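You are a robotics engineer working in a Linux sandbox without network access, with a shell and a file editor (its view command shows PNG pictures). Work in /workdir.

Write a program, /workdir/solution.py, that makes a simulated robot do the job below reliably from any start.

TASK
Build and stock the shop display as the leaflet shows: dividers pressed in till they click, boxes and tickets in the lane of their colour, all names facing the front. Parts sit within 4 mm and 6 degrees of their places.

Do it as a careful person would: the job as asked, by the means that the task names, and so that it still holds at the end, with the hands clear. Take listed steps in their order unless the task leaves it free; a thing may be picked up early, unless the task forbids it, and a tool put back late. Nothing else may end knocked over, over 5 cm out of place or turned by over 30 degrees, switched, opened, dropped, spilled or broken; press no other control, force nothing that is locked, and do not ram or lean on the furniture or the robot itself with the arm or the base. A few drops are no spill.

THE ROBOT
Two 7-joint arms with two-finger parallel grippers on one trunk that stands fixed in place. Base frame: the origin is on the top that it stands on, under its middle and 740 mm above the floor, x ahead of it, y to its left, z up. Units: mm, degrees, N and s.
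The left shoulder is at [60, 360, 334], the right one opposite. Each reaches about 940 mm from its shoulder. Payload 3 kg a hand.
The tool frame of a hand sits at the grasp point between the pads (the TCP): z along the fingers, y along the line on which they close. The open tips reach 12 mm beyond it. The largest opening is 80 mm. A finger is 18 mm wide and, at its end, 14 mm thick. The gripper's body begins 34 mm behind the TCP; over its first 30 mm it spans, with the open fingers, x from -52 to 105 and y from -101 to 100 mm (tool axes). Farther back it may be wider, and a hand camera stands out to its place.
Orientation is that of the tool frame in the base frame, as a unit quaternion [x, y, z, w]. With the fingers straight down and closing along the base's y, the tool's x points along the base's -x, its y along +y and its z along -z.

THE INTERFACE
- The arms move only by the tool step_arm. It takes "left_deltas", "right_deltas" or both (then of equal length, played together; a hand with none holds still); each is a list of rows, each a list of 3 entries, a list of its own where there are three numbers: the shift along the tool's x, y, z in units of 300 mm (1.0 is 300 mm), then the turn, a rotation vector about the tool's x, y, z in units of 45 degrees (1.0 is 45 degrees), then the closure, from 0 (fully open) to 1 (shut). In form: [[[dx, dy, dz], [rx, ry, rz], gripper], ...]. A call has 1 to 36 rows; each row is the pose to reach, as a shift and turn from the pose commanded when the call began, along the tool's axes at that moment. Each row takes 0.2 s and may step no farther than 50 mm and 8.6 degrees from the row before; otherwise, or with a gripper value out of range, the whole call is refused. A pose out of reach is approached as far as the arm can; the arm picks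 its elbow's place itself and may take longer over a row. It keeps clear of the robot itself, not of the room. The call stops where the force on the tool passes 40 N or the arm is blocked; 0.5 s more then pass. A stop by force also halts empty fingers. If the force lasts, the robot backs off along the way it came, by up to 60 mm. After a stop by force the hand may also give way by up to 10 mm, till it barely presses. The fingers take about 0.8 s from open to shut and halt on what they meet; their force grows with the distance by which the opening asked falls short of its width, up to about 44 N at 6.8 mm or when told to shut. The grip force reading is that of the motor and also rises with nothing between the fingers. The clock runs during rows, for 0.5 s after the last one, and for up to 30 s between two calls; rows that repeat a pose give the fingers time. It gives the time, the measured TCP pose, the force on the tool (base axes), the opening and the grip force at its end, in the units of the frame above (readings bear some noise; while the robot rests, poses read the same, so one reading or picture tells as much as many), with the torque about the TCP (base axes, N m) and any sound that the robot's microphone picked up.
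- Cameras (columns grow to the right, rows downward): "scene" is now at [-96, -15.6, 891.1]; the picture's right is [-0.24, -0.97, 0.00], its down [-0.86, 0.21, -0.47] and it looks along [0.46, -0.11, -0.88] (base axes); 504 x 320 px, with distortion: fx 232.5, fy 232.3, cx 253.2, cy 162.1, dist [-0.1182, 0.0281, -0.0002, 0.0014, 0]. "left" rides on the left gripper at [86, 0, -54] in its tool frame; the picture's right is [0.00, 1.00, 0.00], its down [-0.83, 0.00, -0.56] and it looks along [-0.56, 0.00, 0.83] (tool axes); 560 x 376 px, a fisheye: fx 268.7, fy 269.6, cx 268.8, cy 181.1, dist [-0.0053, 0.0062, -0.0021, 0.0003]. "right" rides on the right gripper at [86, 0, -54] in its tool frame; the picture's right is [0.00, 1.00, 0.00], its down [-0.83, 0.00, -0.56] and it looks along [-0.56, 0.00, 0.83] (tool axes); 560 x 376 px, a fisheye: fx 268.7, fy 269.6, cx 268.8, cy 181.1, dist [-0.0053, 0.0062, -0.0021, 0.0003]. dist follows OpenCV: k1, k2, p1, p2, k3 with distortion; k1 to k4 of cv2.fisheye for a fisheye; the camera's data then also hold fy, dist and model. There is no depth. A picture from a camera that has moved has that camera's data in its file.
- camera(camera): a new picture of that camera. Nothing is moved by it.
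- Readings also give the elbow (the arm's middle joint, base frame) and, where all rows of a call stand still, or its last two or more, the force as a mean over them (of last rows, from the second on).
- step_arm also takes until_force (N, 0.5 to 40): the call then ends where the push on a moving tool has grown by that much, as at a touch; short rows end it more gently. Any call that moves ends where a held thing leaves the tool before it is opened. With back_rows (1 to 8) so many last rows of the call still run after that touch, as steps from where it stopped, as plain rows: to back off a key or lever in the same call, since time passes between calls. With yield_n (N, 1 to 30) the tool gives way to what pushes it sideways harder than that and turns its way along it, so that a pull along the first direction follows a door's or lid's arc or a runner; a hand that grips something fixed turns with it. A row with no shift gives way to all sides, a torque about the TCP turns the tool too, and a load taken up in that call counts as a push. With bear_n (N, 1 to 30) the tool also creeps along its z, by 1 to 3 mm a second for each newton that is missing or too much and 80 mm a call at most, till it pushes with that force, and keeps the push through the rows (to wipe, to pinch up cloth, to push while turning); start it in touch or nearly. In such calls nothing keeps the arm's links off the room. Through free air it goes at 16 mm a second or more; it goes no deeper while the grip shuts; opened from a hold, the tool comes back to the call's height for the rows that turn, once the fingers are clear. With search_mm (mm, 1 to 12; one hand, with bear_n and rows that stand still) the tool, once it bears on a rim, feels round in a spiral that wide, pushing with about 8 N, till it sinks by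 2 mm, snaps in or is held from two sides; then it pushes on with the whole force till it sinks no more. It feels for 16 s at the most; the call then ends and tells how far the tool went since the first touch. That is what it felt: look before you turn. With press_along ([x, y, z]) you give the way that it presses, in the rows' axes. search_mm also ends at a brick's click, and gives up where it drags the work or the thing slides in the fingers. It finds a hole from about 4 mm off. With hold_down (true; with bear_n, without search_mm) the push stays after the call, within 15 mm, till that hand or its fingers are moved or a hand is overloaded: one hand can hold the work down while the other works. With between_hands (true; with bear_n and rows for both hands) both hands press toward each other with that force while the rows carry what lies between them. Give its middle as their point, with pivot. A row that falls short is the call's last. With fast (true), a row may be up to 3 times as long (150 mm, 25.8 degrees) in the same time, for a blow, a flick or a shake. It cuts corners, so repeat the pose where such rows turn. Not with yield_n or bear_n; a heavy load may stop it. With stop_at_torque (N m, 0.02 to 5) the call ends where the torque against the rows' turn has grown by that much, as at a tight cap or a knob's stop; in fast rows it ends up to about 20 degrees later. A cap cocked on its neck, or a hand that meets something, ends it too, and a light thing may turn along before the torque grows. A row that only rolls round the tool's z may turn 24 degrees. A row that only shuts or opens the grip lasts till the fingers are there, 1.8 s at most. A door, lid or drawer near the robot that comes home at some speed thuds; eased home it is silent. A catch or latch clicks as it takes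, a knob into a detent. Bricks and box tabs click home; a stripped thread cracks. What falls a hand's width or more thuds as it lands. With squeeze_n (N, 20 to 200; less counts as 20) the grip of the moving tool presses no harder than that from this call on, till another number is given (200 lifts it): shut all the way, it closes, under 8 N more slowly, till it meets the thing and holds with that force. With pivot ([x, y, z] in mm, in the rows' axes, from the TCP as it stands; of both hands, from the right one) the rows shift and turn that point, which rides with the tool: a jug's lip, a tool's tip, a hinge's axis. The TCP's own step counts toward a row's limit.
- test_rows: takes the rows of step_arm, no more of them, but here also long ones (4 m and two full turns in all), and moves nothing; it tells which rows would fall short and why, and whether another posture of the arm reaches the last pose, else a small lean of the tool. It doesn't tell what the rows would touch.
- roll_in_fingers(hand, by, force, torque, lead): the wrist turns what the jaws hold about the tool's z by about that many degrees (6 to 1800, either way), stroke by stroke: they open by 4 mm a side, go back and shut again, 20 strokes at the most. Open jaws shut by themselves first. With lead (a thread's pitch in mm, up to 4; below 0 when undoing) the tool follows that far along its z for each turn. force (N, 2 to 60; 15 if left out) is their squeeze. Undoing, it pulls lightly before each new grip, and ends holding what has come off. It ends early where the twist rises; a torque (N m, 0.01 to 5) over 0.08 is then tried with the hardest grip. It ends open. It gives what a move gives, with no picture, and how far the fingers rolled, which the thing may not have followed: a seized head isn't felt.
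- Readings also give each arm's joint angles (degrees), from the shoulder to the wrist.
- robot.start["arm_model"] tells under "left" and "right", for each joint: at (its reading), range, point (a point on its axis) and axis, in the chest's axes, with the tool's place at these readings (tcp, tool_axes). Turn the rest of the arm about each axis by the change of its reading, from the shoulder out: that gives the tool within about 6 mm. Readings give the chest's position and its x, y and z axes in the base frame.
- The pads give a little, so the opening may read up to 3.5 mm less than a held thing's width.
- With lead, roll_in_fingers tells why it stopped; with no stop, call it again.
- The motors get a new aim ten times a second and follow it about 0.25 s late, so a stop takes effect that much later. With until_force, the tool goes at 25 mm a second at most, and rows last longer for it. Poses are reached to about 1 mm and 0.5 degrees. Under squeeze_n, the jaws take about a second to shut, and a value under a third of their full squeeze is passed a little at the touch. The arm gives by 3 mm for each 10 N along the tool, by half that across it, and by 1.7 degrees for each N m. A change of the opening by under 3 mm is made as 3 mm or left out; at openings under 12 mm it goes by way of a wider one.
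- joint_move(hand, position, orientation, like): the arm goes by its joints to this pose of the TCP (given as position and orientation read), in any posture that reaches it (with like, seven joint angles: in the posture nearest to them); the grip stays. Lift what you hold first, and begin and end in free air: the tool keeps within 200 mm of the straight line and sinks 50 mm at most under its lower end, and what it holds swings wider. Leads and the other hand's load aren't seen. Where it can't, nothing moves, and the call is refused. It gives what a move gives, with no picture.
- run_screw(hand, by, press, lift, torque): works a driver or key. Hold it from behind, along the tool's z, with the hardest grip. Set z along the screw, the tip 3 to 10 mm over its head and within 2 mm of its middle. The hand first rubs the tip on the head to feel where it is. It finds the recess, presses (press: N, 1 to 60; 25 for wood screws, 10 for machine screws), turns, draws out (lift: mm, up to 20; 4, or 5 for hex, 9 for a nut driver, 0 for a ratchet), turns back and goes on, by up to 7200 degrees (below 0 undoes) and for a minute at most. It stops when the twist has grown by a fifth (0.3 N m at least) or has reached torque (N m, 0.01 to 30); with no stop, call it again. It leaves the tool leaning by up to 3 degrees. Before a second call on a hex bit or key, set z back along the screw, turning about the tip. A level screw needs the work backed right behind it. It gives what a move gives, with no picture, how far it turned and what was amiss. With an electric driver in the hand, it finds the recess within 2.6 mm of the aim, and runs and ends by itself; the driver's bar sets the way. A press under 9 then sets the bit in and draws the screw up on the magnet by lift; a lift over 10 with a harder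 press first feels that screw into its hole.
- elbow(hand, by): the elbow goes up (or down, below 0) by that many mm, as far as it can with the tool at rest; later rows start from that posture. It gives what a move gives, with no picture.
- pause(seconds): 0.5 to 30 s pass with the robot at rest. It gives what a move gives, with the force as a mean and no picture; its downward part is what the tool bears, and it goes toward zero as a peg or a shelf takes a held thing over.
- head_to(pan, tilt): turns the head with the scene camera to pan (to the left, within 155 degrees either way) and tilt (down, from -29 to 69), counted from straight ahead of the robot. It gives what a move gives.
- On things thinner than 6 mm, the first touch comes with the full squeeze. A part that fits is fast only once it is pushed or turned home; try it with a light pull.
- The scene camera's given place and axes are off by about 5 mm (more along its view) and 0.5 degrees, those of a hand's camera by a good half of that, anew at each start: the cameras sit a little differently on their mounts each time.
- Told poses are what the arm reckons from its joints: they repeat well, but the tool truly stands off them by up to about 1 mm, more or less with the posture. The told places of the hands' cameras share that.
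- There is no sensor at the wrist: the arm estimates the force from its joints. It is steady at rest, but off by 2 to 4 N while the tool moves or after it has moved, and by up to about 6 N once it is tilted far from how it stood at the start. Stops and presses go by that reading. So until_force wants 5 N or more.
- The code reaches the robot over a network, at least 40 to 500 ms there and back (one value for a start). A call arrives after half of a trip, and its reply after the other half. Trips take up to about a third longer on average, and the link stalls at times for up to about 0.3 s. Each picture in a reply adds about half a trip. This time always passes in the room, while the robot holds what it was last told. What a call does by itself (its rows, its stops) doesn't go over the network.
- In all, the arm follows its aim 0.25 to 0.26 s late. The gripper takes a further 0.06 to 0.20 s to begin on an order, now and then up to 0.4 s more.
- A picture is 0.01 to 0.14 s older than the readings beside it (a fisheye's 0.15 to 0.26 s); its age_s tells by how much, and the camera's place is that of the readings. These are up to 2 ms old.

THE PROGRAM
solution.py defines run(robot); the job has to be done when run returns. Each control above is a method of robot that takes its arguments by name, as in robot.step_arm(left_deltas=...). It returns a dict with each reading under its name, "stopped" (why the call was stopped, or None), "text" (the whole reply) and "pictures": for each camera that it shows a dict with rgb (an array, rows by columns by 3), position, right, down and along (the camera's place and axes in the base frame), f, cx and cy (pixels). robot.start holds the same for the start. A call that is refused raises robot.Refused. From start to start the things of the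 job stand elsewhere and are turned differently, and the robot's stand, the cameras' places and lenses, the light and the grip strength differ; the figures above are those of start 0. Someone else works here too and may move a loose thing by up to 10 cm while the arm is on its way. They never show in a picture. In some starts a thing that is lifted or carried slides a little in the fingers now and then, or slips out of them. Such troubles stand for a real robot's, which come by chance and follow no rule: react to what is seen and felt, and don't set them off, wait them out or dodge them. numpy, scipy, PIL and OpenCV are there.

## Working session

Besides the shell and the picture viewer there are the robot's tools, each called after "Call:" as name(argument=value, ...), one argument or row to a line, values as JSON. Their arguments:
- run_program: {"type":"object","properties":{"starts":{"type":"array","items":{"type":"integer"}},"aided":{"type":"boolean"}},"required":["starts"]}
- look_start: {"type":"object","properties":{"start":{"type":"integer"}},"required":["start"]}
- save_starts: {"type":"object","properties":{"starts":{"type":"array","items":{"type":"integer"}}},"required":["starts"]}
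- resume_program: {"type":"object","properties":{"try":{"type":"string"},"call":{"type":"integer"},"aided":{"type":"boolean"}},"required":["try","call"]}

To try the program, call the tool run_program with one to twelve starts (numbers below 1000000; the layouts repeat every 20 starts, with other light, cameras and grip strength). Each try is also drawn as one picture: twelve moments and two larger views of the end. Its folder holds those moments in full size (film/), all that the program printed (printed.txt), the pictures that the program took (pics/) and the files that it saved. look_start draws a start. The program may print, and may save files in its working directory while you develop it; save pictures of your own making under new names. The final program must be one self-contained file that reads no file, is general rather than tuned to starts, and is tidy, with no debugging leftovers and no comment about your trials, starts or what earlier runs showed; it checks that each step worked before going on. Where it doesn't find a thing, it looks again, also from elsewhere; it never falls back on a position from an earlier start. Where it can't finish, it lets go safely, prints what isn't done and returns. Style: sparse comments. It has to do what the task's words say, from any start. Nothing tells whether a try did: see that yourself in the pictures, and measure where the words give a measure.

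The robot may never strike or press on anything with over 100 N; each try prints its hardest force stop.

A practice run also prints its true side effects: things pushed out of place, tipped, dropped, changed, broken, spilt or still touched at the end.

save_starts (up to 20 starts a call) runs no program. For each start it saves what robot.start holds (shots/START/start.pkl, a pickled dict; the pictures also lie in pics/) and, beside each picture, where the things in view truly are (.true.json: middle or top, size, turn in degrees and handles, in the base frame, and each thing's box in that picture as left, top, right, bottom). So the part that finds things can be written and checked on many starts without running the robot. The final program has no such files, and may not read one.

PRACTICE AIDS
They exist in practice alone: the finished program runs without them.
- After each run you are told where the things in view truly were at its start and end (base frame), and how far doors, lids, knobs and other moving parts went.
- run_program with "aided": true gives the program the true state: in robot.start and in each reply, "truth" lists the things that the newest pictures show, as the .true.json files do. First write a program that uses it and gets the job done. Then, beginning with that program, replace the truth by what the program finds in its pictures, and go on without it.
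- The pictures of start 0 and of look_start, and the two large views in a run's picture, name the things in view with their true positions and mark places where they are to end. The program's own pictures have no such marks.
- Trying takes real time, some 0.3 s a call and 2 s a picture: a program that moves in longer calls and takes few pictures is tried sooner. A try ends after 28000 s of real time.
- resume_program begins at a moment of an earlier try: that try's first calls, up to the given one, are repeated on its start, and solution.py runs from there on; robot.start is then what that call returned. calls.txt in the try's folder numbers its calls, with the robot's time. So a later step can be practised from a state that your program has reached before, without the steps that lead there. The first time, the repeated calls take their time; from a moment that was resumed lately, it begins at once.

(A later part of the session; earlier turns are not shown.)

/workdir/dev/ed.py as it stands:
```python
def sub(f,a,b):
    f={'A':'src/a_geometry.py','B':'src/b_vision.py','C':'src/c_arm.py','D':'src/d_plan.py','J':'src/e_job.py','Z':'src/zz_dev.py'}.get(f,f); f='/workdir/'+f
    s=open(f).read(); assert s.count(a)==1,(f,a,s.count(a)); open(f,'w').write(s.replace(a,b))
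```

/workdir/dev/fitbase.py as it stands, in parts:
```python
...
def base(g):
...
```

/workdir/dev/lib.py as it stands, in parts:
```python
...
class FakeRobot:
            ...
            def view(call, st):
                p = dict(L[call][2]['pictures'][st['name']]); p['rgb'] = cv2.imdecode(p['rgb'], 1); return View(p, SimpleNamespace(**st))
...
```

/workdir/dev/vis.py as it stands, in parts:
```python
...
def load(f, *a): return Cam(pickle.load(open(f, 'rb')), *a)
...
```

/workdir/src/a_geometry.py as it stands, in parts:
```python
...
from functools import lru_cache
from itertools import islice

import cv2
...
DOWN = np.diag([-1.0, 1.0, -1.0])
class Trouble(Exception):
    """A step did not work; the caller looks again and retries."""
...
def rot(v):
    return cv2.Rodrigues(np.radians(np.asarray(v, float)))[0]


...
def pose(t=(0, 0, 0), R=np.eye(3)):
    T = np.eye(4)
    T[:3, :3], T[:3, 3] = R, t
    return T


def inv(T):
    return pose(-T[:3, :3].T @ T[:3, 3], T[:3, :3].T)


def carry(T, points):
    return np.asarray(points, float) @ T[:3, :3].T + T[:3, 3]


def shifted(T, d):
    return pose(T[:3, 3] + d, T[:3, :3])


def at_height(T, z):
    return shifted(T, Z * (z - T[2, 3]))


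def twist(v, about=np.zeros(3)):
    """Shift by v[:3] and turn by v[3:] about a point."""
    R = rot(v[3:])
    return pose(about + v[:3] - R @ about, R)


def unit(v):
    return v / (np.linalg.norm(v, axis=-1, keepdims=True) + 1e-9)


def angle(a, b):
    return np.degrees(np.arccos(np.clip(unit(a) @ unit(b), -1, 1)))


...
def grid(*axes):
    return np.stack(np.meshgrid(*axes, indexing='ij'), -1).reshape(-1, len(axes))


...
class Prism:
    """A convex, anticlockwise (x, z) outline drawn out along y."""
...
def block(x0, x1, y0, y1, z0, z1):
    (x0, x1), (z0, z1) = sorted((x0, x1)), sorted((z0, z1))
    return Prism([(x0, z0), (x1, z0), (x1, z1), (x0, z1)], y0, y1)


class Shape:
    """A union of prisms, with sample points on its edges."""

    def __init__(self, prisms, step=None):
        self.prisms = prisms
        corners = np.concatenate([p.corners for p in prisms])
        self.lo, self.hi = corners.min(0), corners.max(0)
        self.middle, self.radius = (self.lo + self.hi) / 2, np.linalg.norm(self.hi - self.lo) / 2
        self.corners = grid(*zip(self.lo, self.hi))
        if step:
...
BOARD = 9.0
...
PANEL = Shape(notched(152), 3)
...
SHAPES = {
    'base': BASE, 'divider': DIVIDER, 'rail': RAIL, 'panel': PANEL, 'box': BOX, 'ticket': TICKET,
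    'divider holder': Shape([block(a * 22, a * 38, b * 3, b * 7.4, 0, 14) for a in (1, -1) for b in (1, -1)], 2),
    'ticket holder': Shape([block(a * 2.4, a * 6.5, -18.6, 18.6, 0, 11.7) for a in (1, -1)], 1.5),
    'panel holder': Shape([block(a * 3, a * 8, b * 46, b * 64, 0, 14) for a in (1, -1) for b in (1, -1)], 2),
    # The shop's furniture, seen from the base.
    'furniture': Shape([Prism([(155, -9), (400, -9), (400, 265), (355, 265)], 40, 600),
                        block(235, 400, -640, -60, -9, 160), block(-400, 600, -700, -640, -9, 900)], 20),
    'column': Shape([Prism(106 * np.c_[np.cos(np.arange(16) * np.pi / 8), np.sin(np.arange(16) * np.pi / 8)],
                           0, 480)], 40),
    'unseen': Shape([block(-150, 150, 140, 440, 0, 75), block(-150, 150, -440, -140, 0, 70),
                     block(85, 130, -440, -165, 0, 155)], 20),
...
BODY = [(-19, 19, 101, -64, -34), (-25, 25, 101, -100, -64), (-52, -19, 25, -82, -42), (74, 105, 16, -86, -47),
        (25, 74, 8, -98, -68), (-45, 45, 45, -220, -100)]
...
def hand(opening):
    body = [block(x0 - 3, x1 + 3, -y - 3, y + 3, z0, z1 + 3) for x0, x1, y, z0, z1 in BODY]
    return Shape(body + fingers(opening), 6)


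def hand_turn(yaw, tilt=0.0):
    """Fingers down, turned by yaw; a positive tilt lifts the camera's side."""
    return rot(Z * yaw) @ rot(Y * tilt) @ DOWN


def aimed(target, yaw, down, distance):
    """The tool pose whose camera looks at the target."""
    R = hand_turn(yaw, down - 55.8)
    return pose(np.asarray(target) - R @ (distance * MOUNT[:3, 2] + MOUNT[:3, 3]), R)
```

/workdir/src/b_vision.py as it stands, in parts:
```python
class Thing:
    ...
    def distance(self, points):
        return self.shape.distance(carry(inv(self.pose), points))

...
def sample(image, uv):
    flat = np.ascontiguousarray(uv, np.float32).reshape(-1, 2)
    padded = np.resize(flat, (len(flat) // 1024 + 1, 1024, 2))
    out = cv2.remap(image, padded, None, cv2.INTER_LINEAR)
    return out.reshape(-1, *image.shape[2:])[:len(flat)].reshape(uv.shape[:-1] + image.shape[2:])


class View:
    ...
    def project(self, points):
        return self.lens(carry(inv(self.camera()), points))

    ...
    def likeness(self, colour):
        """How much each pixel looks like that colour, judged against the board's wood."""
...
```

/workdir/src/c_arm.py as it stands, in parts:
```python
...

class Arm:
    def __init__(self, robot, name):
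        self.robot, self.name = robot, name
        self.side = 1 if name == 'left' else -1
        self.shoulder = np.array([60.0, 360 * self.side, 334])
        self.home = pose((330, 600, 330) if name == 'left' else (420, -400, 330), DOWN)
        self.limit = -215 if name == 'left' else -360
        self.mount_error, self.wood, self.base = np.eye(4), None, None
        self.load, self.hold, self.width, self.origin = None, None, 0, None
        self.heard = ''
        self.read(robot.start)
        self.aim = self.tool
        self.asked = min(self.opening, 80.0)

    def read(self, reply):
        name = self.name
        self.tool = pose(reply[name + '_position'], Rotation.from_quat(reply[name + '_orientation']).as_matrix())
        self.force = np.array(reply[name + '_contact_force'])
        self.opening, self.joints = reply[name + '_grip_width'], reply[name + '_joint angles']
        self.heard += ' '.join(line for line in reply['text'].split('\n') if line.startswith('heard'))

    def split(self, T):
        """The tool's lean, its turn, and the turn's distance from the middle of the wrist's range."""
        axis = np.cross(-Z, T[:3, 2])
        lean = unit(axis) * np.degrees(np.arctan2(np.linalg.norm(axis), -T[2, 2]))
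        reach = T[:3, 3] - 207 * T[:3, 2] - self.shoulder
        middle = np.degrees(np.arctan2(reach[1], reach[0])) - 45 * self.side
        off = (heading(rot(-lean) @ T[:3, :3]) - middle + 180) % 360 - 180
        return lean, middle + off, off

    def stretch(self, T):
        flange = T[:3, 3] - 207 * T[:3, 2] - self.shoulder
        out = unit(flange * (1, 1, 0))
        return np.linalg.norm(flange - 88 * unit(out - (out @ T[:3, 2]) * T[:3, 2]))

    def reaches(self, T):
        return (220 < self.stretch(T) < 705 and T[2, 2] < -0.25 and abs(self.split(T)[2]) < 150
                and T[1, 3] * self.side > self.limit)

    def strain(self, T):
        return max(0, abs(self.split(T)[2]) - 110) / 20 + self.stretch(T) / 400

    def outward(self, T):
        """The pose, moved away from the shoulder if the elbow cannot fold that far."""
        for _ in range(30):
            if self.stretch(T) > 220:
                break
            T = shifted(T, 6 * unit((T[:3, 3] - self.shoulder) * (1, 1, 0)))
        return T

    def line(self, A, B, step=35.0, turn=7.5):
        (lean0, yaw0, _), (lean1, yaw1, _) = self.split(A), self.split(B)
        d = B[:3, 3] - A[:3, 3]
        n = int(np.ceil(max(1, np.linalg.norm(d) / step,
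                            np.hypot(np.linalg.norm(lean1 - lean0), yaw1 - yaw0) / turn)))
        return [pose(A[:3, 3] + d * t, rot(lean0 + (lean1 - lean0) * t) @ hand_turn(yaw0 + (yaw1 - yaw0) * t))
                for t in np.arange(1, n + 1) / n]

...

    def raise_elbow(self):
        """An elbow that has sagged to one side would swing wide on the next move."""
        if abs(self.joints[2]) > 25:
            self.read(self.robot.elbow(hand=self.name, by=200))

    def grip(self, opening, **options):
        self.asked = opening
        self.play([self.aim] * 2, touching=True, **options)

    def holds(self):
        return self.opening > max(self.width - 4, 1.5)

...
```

View /workdir/runs/025_start0/film.png

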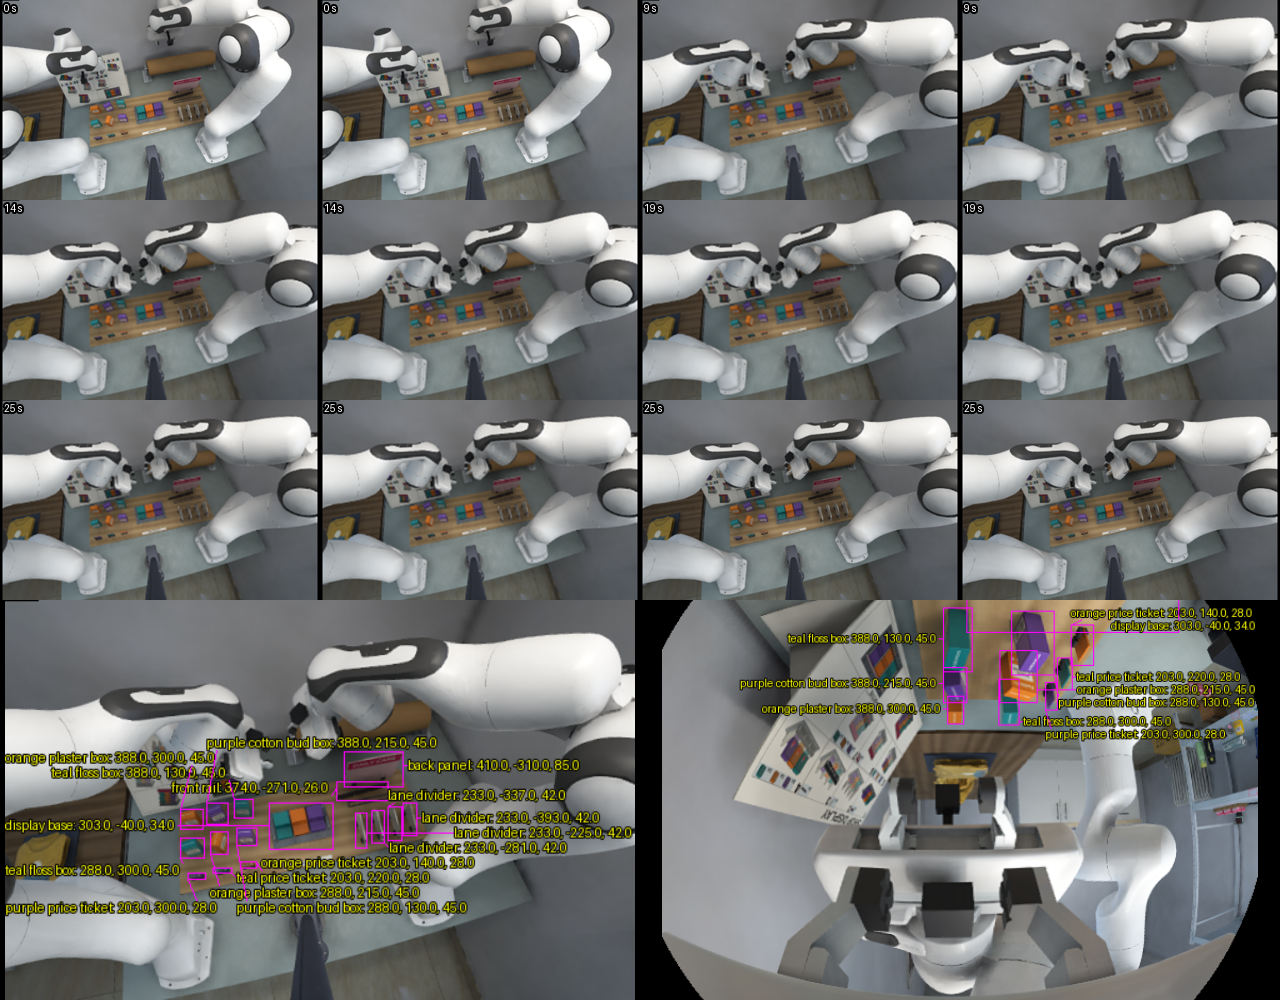

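```bash
cd /workdir && cp -r src /tmp/src_ctx4
python - <<'E'
import sys; sys.path.insert(0,'dev')
from ed import sub
# geometry
sub('A',"from itertools import islice\n","from itertools import islice, product\n")
sub('A',"""def twist(v, about""",'''def backed(T, distance):
    return shifted(T, -distance * T[:3, 2])


def raised(tool, distance):
    """The tool, drawn up along the plane of its pads."""
    return shifted(tool, distance * unit(Z - tool[2, 1] * tool[:3, 1]))


def twist(v, about''')
sub('A',"""class Shape:
""",'''def drum(radius, y0, y1):
    turns = np.arange(16) * np.pi / 8
    return Prism(radius * np.c_[np.cos(turns), np.sin(turns)], y0, y1)


class Shape:
''')
sub('A',"""    # The shop's furniture, seen from the base.
""","""    # The kit's board and the shop's furniture, seen from the base.
    'board': Shape([block(-140, 140, -400, 400, -9, -1)], 10),
""")
sub('A',"""    'column': Shape([Prism(106 * np.c_[np.cos(np.arange(16) * np.pi / 8), np.sin(np.arange(16) * np.pi / 8)],
                           0, 480)], 40),
""","""    'column': Shape([drum(106, 0, 480), drum(135, 265, 405)], 40),
""")
# arm
sub('C',"""        self.home = pose((330, 600, 330) if name == 'left' else (420, -400, 330), DOWN)
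""","""        self.home = self.aloft(40 * self.side)
""")
sub('C',"""        self.opening, self.joints = reply[name + '_grip_width'], reply[name + '_joint angles']
""","""        self.opening, self.sag = reply[name + '_grip_width'], abs(reply[name + '_joint angles'][2])
""")
sub('C','''    def split(self, T):''','''    def bearing(self, T):
        x, y, _ = backed(T, FLANGE)[:3, 3] - self.shoulder
        return np.degrees(np.arctan2(y, x))

    def split(self, T):''')
sub('C',"""        reach = T[:3, 3] - 207 * T[:3, 2] - self.shoulder
        middle = np.degrees(np.arctan2(reach[1], reach[0])) - 45 * self.side
""","""        middle = self.bearing(T) - 45 * self.side
""")
sub('C',"""        flange = T[:3, 3] - 207 * T[:3, 2] - self.shoulder
""","""        flange = backed(T, FLANGE)[:3, 3] - self.shoulder
""")
sub('C',"""class Arm:
""","""FLANGE = 207


class Arm:
""")
sub('C','''    def line(self, A, B''','''    def aloft(self, bearing, off=0.0):
        """An upright pose high over the table and clear of the wall, in that direction from the shoulder."""
        bearing = np.clip(bearing, -60 if self.side > 0 else -20, 60)
        return pose(self.shoulder + rot(Z * bearing) @ (430, 0, -14), hand_turn(bearing - 45 * self.side + off))

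    def above(self, T):
        return self.aloft(self.bearing(T), np.clip(self.split(T)[2], -140, 140))

    def line(self, A, B''')
sub('C','''    def raise_elbow(self):
        """An elbow that has sagged to one side would swing wide on the next move."""
        if abs(self.joints[2]) > 25:
            self.read(self.robot.elbow(hand=self.name, by=200))
''','''    def swing(self, T):
        """Goes by the joints, into the posture with the elbow straight up."""
        like = [-self.side * self.bearing(T), 0, 0, 140, 0, 45, self.side * self.split(T)[2] - 45]
        try:
            reply = self.robot.joint_move(hand=self.name, position=list(T[:3, 3]), like=like,
                                          orientation=list(Rotation.from_matrix(T[:3, :3]).as_quat()))
        except self.robot.Refused:
            raise Trouble(f'the {self.name} arm cannot swing round') from None
        self.read(reply)
        self.aim = self.tool if reply['stopped'] else T
        if reply['stopped']:
            raise Trouble(reply['stopped'].split(';')[0])
''')
E
cat > src/d_plan.py <<'E'


# ---------------------------------------------------------------- planning

class Grip:
    """A way to hold a part: the tool's pose in the part's frame, and the width between the pads.

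    The part is let go `drop` above its seat; the fingers go `sink` deeper than planned, down to the table.
    """

    def __init__(self, point, closing, approach, width, cost, drop=0.0, sink=0.0):
        self.pose = pose(point, np.c_[np.cross(closing, approach), closing, approach])
        self.width, self.cost, self.drop, self.sink = width, cost, drop, sink


def grips(axis, width, points, tilts, cost=0.0, lead=0.0, back=0.0):
    """Grips that close along an axis, best first. A lead toward the camera brings a long part's end into view."""
    return [Grip(point + lead * np.cross(flip * axis, -Z) + back * rot(axis * tilt) @ Z, flip * axis,
                 rot(axis * tilt) @ -Z, width, cost + 0.5 * i + 0.3 * j)
            for i, point in enumerate(points) for j, tilt in enumerate(tilts) for flip in (1, -1)]


def pinches(axis, width, points, approach):
    """Grips across the edges of a flat part; the points lie in the face that it rests on."""
    return [Grip(point - 14 * approach, flip * axis, approach, width, ROUGH + 0.3 * i, sink=2.3)
            for i, point in enumerate(np.array(points, float)) for flip in (1, -1)]


def body_room(shape, grip):
    body = Shape(hand(0).prisms[:len(BODY)])
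    return body.distance(carry(inv(grip.pose), shape.at)).min()


@lru_cache(None)
def hands_room(first, second):
    """The room between two hands that share a part, as they come, shut and go."""
    return min(hand(a.width + gap).distance(carry(inv(a.pose) @ backed(b.pose, back), hand(b.width + gap).at)).min()
               for a, b in ((first, second), (second, first)) for gap, back in ((0, 0), (16, 0), (16, 25), (16, 50)))


# A grip that costs this much only serves to pass a part to the other hand.
ROUGH = 6
TILTS = (0, 15, -15, 30, -30, 45, -45, 60, -60)
ROUND = (90, -90, 68, -68, 112, -112, 45, -45, 135, -135, 158, -158)
GRIPS = {
    'divider': (grips(Y, 4, [(24, 0, 53)], (30, 20, 40, 10, 50, 0, -15, -30))
                + grips(Y, 4, [(-27, 0, 30), (-27, 0, 10)], ROUND, ROUGH)
                + [g for s in (1, -1) for x, width in ((-27, 48), (-10, 54), (-50.5, 25))
                   for g in pinches(Z, width, [(x, 2 * s, width / 2)], s * Y)]),
    'rail': (grips(X, 4, [(0, 0, 36.5)], TILTS[:5], lead=9) + grips(X, 4, [(0, 0, 33)], TILTS[:7], 2)
             + grips(X, 4, [(0, 54, 33), (0, -54, 33), (0, 75, 33), (0, -75, 33)], TILTS[:7], ROUGH)
             + pinches(Z, 34, [(2, y, 17) for y in (54, -54, 68, -68, 42, -42)], X)
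             + pinches(rot(19.3 * Y) @ Z, 36, [(-7.6, y, 18.4) for y in (54, -54, 68, -68, 42, -42)],
                       rot(19.3 * Y) @ -X)),
    'panel': grips(X, 4, [(0, 0, 145)], TILTS[:5], lead=10),
    'box': (grips(X, 26, [(0, 0, 63)], TILTS) + grips(Y, 46, [(0, 0, 63)], TILTS, 1.5)
            + [g for axis, width in ((X, 26), (Y, 46))
               for g in grips(axis, width, [(0, 0, 22), (0, 0, 12), (0, 0, 34)], ROUND, ROUGH, back=5)]),
    'ticket': (grips(Y, 40, [(0, 0, 10.5)], (45, -45), ROUGH, back=9)
               + grips(Y, 40, [(0, 0, 8)], ROUND, ROUGH + 2, back=7)
               + [g for s in (1, -1) for g in pinches(Y, 40, [(1.5 * s, 0, 11)], s * X)
                  + pinches(Z, 38, [(1.5 * s, 0, 19)], s * X)])}
# In its pocket a ticket leaves room for the fingertips only at its top: it drops the last bit.
GRIPS['ticket'] += [Grip((-1.5, 0, 32) + 12 * rot(Y * tilt) @ Z, flip * Y, rot(Y * tilt) @ -Z, 40,
                         1 - flip - tilt / 30, 7.5) for tilt in (-14, -20, -30) for flip in (1, -1)]
GRIPS = {kind: [g for g in some if body_room(SHAPES[kind], g) > 0] for kind, some in GRIPS.items()}
HOVER = {'divider': 50, 'rail': 45, 'panel': 75, 'box': 55, 'ticket': 36}


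class Move:
    """One hand's share of a carry: how it holds the thing, from where and to where."""

    def __init__(self, arm, thing, grip, opening, start, target, cost=0.0):
        self.arm, self.thing, self.grip, self.opening = arm, thing, grip, opening
        self.start, self.target, self.cost = start, target, cost


class Bench:
    """What is known about the table."""

    def __init__(self, arms):
        self.base, self.things, self.holders, self.furniture, self.barred = None, [], [], [], []
        self.fixed = [Thing('pole', np.eye(4))] + [
            Thing('column', pose(arm.shoulder * (1, 1, 0), rot(X * 90))) for arm in arms]
        self.cells = grid(np.arange(-160, 161, 4.0), np.arange(-440, 441, 4.0), [0])
        self.bare = np.zeros(len(self.cells))

    def lay_out(self, T):
        self.base, self.furniture = Thing('base', T), [Thing('furniture', T), Thing('board', T)]

    def others(self, *things):
        return [t for t in [self.base] + self.things if t not in things]

    def note_bare(self, view):
        uv = view.project(carry(self.base.pose, self.cells))
        self.bare = np.maximum(self.bare, sample(view.likeness('wood') * view.open, uv))

    def note_holder(self, thing):
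        """A thin part that stands on the board at the outset stands in a holder."""
        kind = thing.kind + ' holder'
        if kind in SHAPES and thing.upright and thing.pose[2, 3] < BOARD + 4:
            self.holders.append(Thing(kind, pose(at_height(thing.pose, BOARD)[:3, 3], self.base.pose[:3, :3])))

    def room(self, shape, T, without=()):
        """The distance from a shape at T to everything else, up to 25 mm."""
        points, back = carry(T, shape.at), inv(T)
        room = min(25, points[:, 2].min() + 1)
        for thing in self.fixed + self.furniture + self.barred + self.holders + self.others(*without):
            if thing.shape.distance(carry(inv(thing.pose) @ T, shape.middle)) > shape.radius + 25:
                continue
            for body, at in ((thing.shape, carry(inv(thing.pose), points)),
                             (shape, carry(back @ thing.pose, thing.shape.at))):
                near = at[((at > body.lo - 25) & (at < body.hi + 25)).all(1)]
                if len(near):
                    room = min(room, body.distance(near).min())
        return room

    def hand_room(self, thing, tool, opening):
        """The room for a hand that comes down on the thing."""
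        room = 25
        for height in (0, 20, 50, 90):
            room = min(room, self.room(hand(opening), raised(tool, height), [thing]))
            if room < 0:
                break
        return room

    def route(self, arm, goal):
        """Up, across at the lowest safe height, and down."""
        low, high = sorted((arm.aim[2, 3], goal[2, 3]))
        heights = np.r_[np.arange(high, max(high, 340) + 1, 15), np.arange(high - 30, low, -30), low]
        ends = min(self.carry_room(arm, T) for T in (arm.aim, goal)) - 1.5
        for margin, height in grid([12, 4, -3], heights):
            start = at_height(arm.aim, height)
            across = [arm.outward(T) for T in [start] + arm.line(start, at_height(goal, height), 25)]
            legs = arm.line(arm.aim, across[0], 25) + arm.line(across[-1], goal, 25)
            if (all(self.carry_room(arm, T) > margin for T in across)
                    and all(self.carry_room(arm, T) > min(margin, ends) for T in legs)):
                return across[:1] + across + across[-1:] + [goal, goal]
        return None

    def carry_room(self, arm, T):
        room = self.room(hand(round(max(arm.opening, arm.asked) / 4) * 4 + 4), T, [arm.load])
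        if arm.load:
            room = min(room, self.room(arm.load.shape, T @ inv(arm.hold), [arm.load]))
        return room

    def vantage(self, arm, target, yaw, down, distance):
        """A pose from which the hand's camera sees the target, as near to the wished one as can be."""
        changes = grid([0, 20, -20, 45, -45, 90, -90], [0, 10, -10, 20, -20], [0, 40, 80, -30])
        for turn, dip, back in sorted(changes, key=lambda c: np.abs(c) @ (1, 1.5, 0.5)):
            T = aimed(target, yaw + turn, down + dip, distance + back)
            if arm.reaches(T) and arm.stretch(T) > 228 and self.room(hand(80), T) > 15:
                return T
        return None

    def spots(self, thing, near):
        """Bare places on the board for a thing to stand or fall over in, nearest first."""
        taken = self.cells[self.bare < 0.5]
        places = [pose((x, y, 0), rot(Z * yaw)) for x, y, yaw in grid(range(-100, 101, 25), range(-330, 331, 30),
                                                                      range(0, 360, 30))]
        for margin in (35, 20, 8):
            free = [self.base.pose @ T for T in places
                    if not (np.abs(carry(inv(T), taken)[:, :2]) < thing.shape.hi[:2] + margin).all(1).any()]
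            for T in sorted(free, key=lambda T: np.linalg.norm(T[:3, 3] - near)):
                if self.room(thing.shape, shifted(T, 25 * Z), [thing]) > min(margin, 15):
                    yield T


class Planner:
    def __init__(self, bench, arms):
        self.bench, self.arms = bench, arms
        self.doubts = {}

    def effort(self, arm, grip, T):
        return grip.cost / 2 + self.doubts.get((arm, grip), 0) + arm.strain(T @ grip.pose)

    def takes(self, arm, thing, grip):
        """The move with which the arm can take the thing from where it is, if it can."""
        tool = thing.pose @ grip.pose
        if abs(tool[2, 1]) < 0.75 and arm.reaches(tool) and arm.reaches(arm.outward(raised(tool, 50))):
            room, opening = max((min(self.bench.hand_room(thing, tool, grip.width + 2 * gap), gap - 2),
                                 grip.width + 2 * gap) for gap in (10, 5))
            if room > 1.5:
                cost = self.effort(arm, grip, thing.pose) - 0.5 * room + 3 * abs(tool[2, 1])
                return Move(arm, thing, grip, opening, thing.pose, None, cost)
        return None

    def leaves(self, arm, thing, grip, goal):
        """The move with which the arm can leave the thing at the goal, if it can."""
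        target = shifted(goal, Z * grip.drop)
        tool = target @ grip.pose
        if arm.reaches(tool) and arm.reaches(raised(tool, HOVER[thing.kind])):
            room = self.bench.hand_room(thing, tool, grip.width + 10)
            if room > 0.8:
                cost = self.effort(arm, grip, goal) - 0.4 * min(room, 5)
                return Move(arm, thing, grip, grip.width + 16, None, target, cost)
        return None

    def endings(self, thing, goal):
        moves = (self.leaves(arm, thing, grip, goal) for arm in self.arms for grip in GRIPS[thing.kind]
                 if grip.cost < ROUGH)
        return list(filter(None, moves))

    def direct(self, thing, goal):
        """Plans in which one hand carries the thing to the goal, best first."""
        moves = []
        for ending in self.endings(thing, goal):
            move = self.takes(ending.arm, thing, ending.grip)
            if move:
                move.target, move.cost = ending.target, move.cost + ending.cost
                moves.append(move)
        return ([move] for move in sorted(moves, key=lambda move: move.cost))

    def passing(self, thing, goal):
        """Plans in which one hand takes the thing and gives it to the other, best first."""
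        firsts = filter(None, (self.takes(arm, thing, grip) for arm in self.arms for grip in GRIPS[thing.kind]))
        pairs = [(a, b) for a, b in product(firsts, self.endings(thing, goal))
                 if a.arm is not b.arm and 55 < angle(a.grip.pose[:3, 2], b.grip.pose[:3, 2]) < 125]
        for a, b in sorted(pairs, key=lambda pair: pair[0].cost + pair[1].cost):
            if hands_room(a.grip, b.grip) > 3.5:
                for T in islice(self.meetings(thing, {a.arm: a.grip, b.arm: b.grip}), 2):
                    yield [Move(a.arm, thing, a.grip, a.opening, a.start, T, a.cost),
                           Move(b.arm, thing, b.grip, b.opening, T, b.target, b.cost)]

    def meetings(self, thing, holds):
        """Poses in the air in which both hands can hold the thing, each leaning to its own side."""
        left, right = (holds[arm].pose for arm in self.arms)
        up, across = -unit(left[:3, 2] + right[:3, 2]), unit(right[:3, 2] - left[:3, 2])
        turned = pose(R=np.array([np.cross(across, up), across, up])) @ pose(-(left + right)[:3, 3] / 2)
        middle = self.bench.base.middle[1]
        sides = sorted((190, 0, -190), key=lambda y: abs(middle + y - thing.middle[1]))
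        for z, y, yaw in grid([130, 180, 230, 280], sides, [0, 30, -30]):
            T = pose((390, middle + y, z), rot(Z * yaw)) @ turned
            tools = [(arm, backed(T @ grip.pose, back)) for arm, grip in holds.items() for back in (0, 70)]
            if (all(arm.reaches(tool) and abs(arm.split(tool)[2]) < 125 for arm, tool in tools)
                    and all(self.bench.room(hand(64), tool, [thing]) > 20 for _, tool in tools)
                    and self.bench.room(thing.shape, T, [thing]) > 20):
                yield T

    def by_sliding(self, thing, goal, plans):
        """Slides of the panel along its holder that make room for one of those plans, best first."""
        moves = []
        for panel in [t for t in self.bench.things if t.kind == 'panel' and not t.placed and t is not thing]:
            start = panel.pose
            holder = next((h.pose for h in self.bench.holders if h.kind == 'panel holder'), start)
            for shift in (0, 50, -50, 75, -75, 100, -100, 115, 130):
                target = shifted(start, holder[:3, 1] * (shift - (start - holder)[:3, 3] @ holder[:3, 1]))
                if np.linalg.norm(target - start) < 20 or self.bench.room(PANEL, shifted(target, Z * 20), [panel]) < 3:
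                    continue
                panel.pose = target
                after = next(plans(thing, goal), None)
                panel.pose = start
                for move, in islice(self.direct(panel, target), 2 if after else 0):
                    move.cost = sum(m.cost for m in after) + abs(shift) / 200
                    moves.append(move)
        return ([move] for move in sorted(moves, key=lambda move: move.cost))

    def plans(self, things, goal):
        """Ways to bring one of the things to the goal, the simplest first."""
        for plans in (self.direct, self.passing):
            for thing in things:
                yield from islice(plans(thing, goal), 12)
            if things[0].kind in ('rail', 'divider'):
                yield from self.by_sliding(things[0], goal, plans)
E
tail -22 dev/plansim.py
```

```text
  for c in ('scene','left','right'):
    for t in json.load(open(f'/workdir/shots/{st}/pics/000_{c}.true.json'))['things']: tr[t['name'],tuple(t['centre'])]=t
  r={'truth':list(tr.values())}
  job=restore('019_start6',0); b=job.bench; B=true_base(r); d=B[:3,3]-b.base.pose[:3,3]
  for t in [b.base]+b.holders+b.fixed[-1:]: t.pose=shifted(t.pose,d)
  job.right.home=shifted(job.right.home,d*(0,1,0))
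  pan=[t for t in b.things if t.kind=='panel'][0]; pan.pose=shifted(pan.pose,d)
  b.things=[Thing(k,T,c) for k,c,S,T,t in truths(r) if k!='panel']+[pan]
  if len(b.things)<15: print('few',len(b.things))
  line=f'{st}:'; t0=time.time()
  for k,c,p in STEPS:
    goal=b.base.pose@pose(p); line+=' '+k[0]+':'
    for _ in range(5):
        th=sorted([t for t in b.things if (t.kind,t.colour)==(k,c) and not t.placed],key=lambda t:np.linalg.norm(t.middle-goal[:3,3]))
        pl=next(job.plans(th,goal),None) if th else None
        if not pl:
            line+='NONE'
            if th: th[0].pose=goal; th[0].placed=True
            break
        m=pl[0]; line+=show(m)+('' if m.final else '>'); m.thing.pose=goal if m.final else m.target
        if m.final: m.thing.placed=True; break
  print(line,round(time.time()-t0),flush=True)
```

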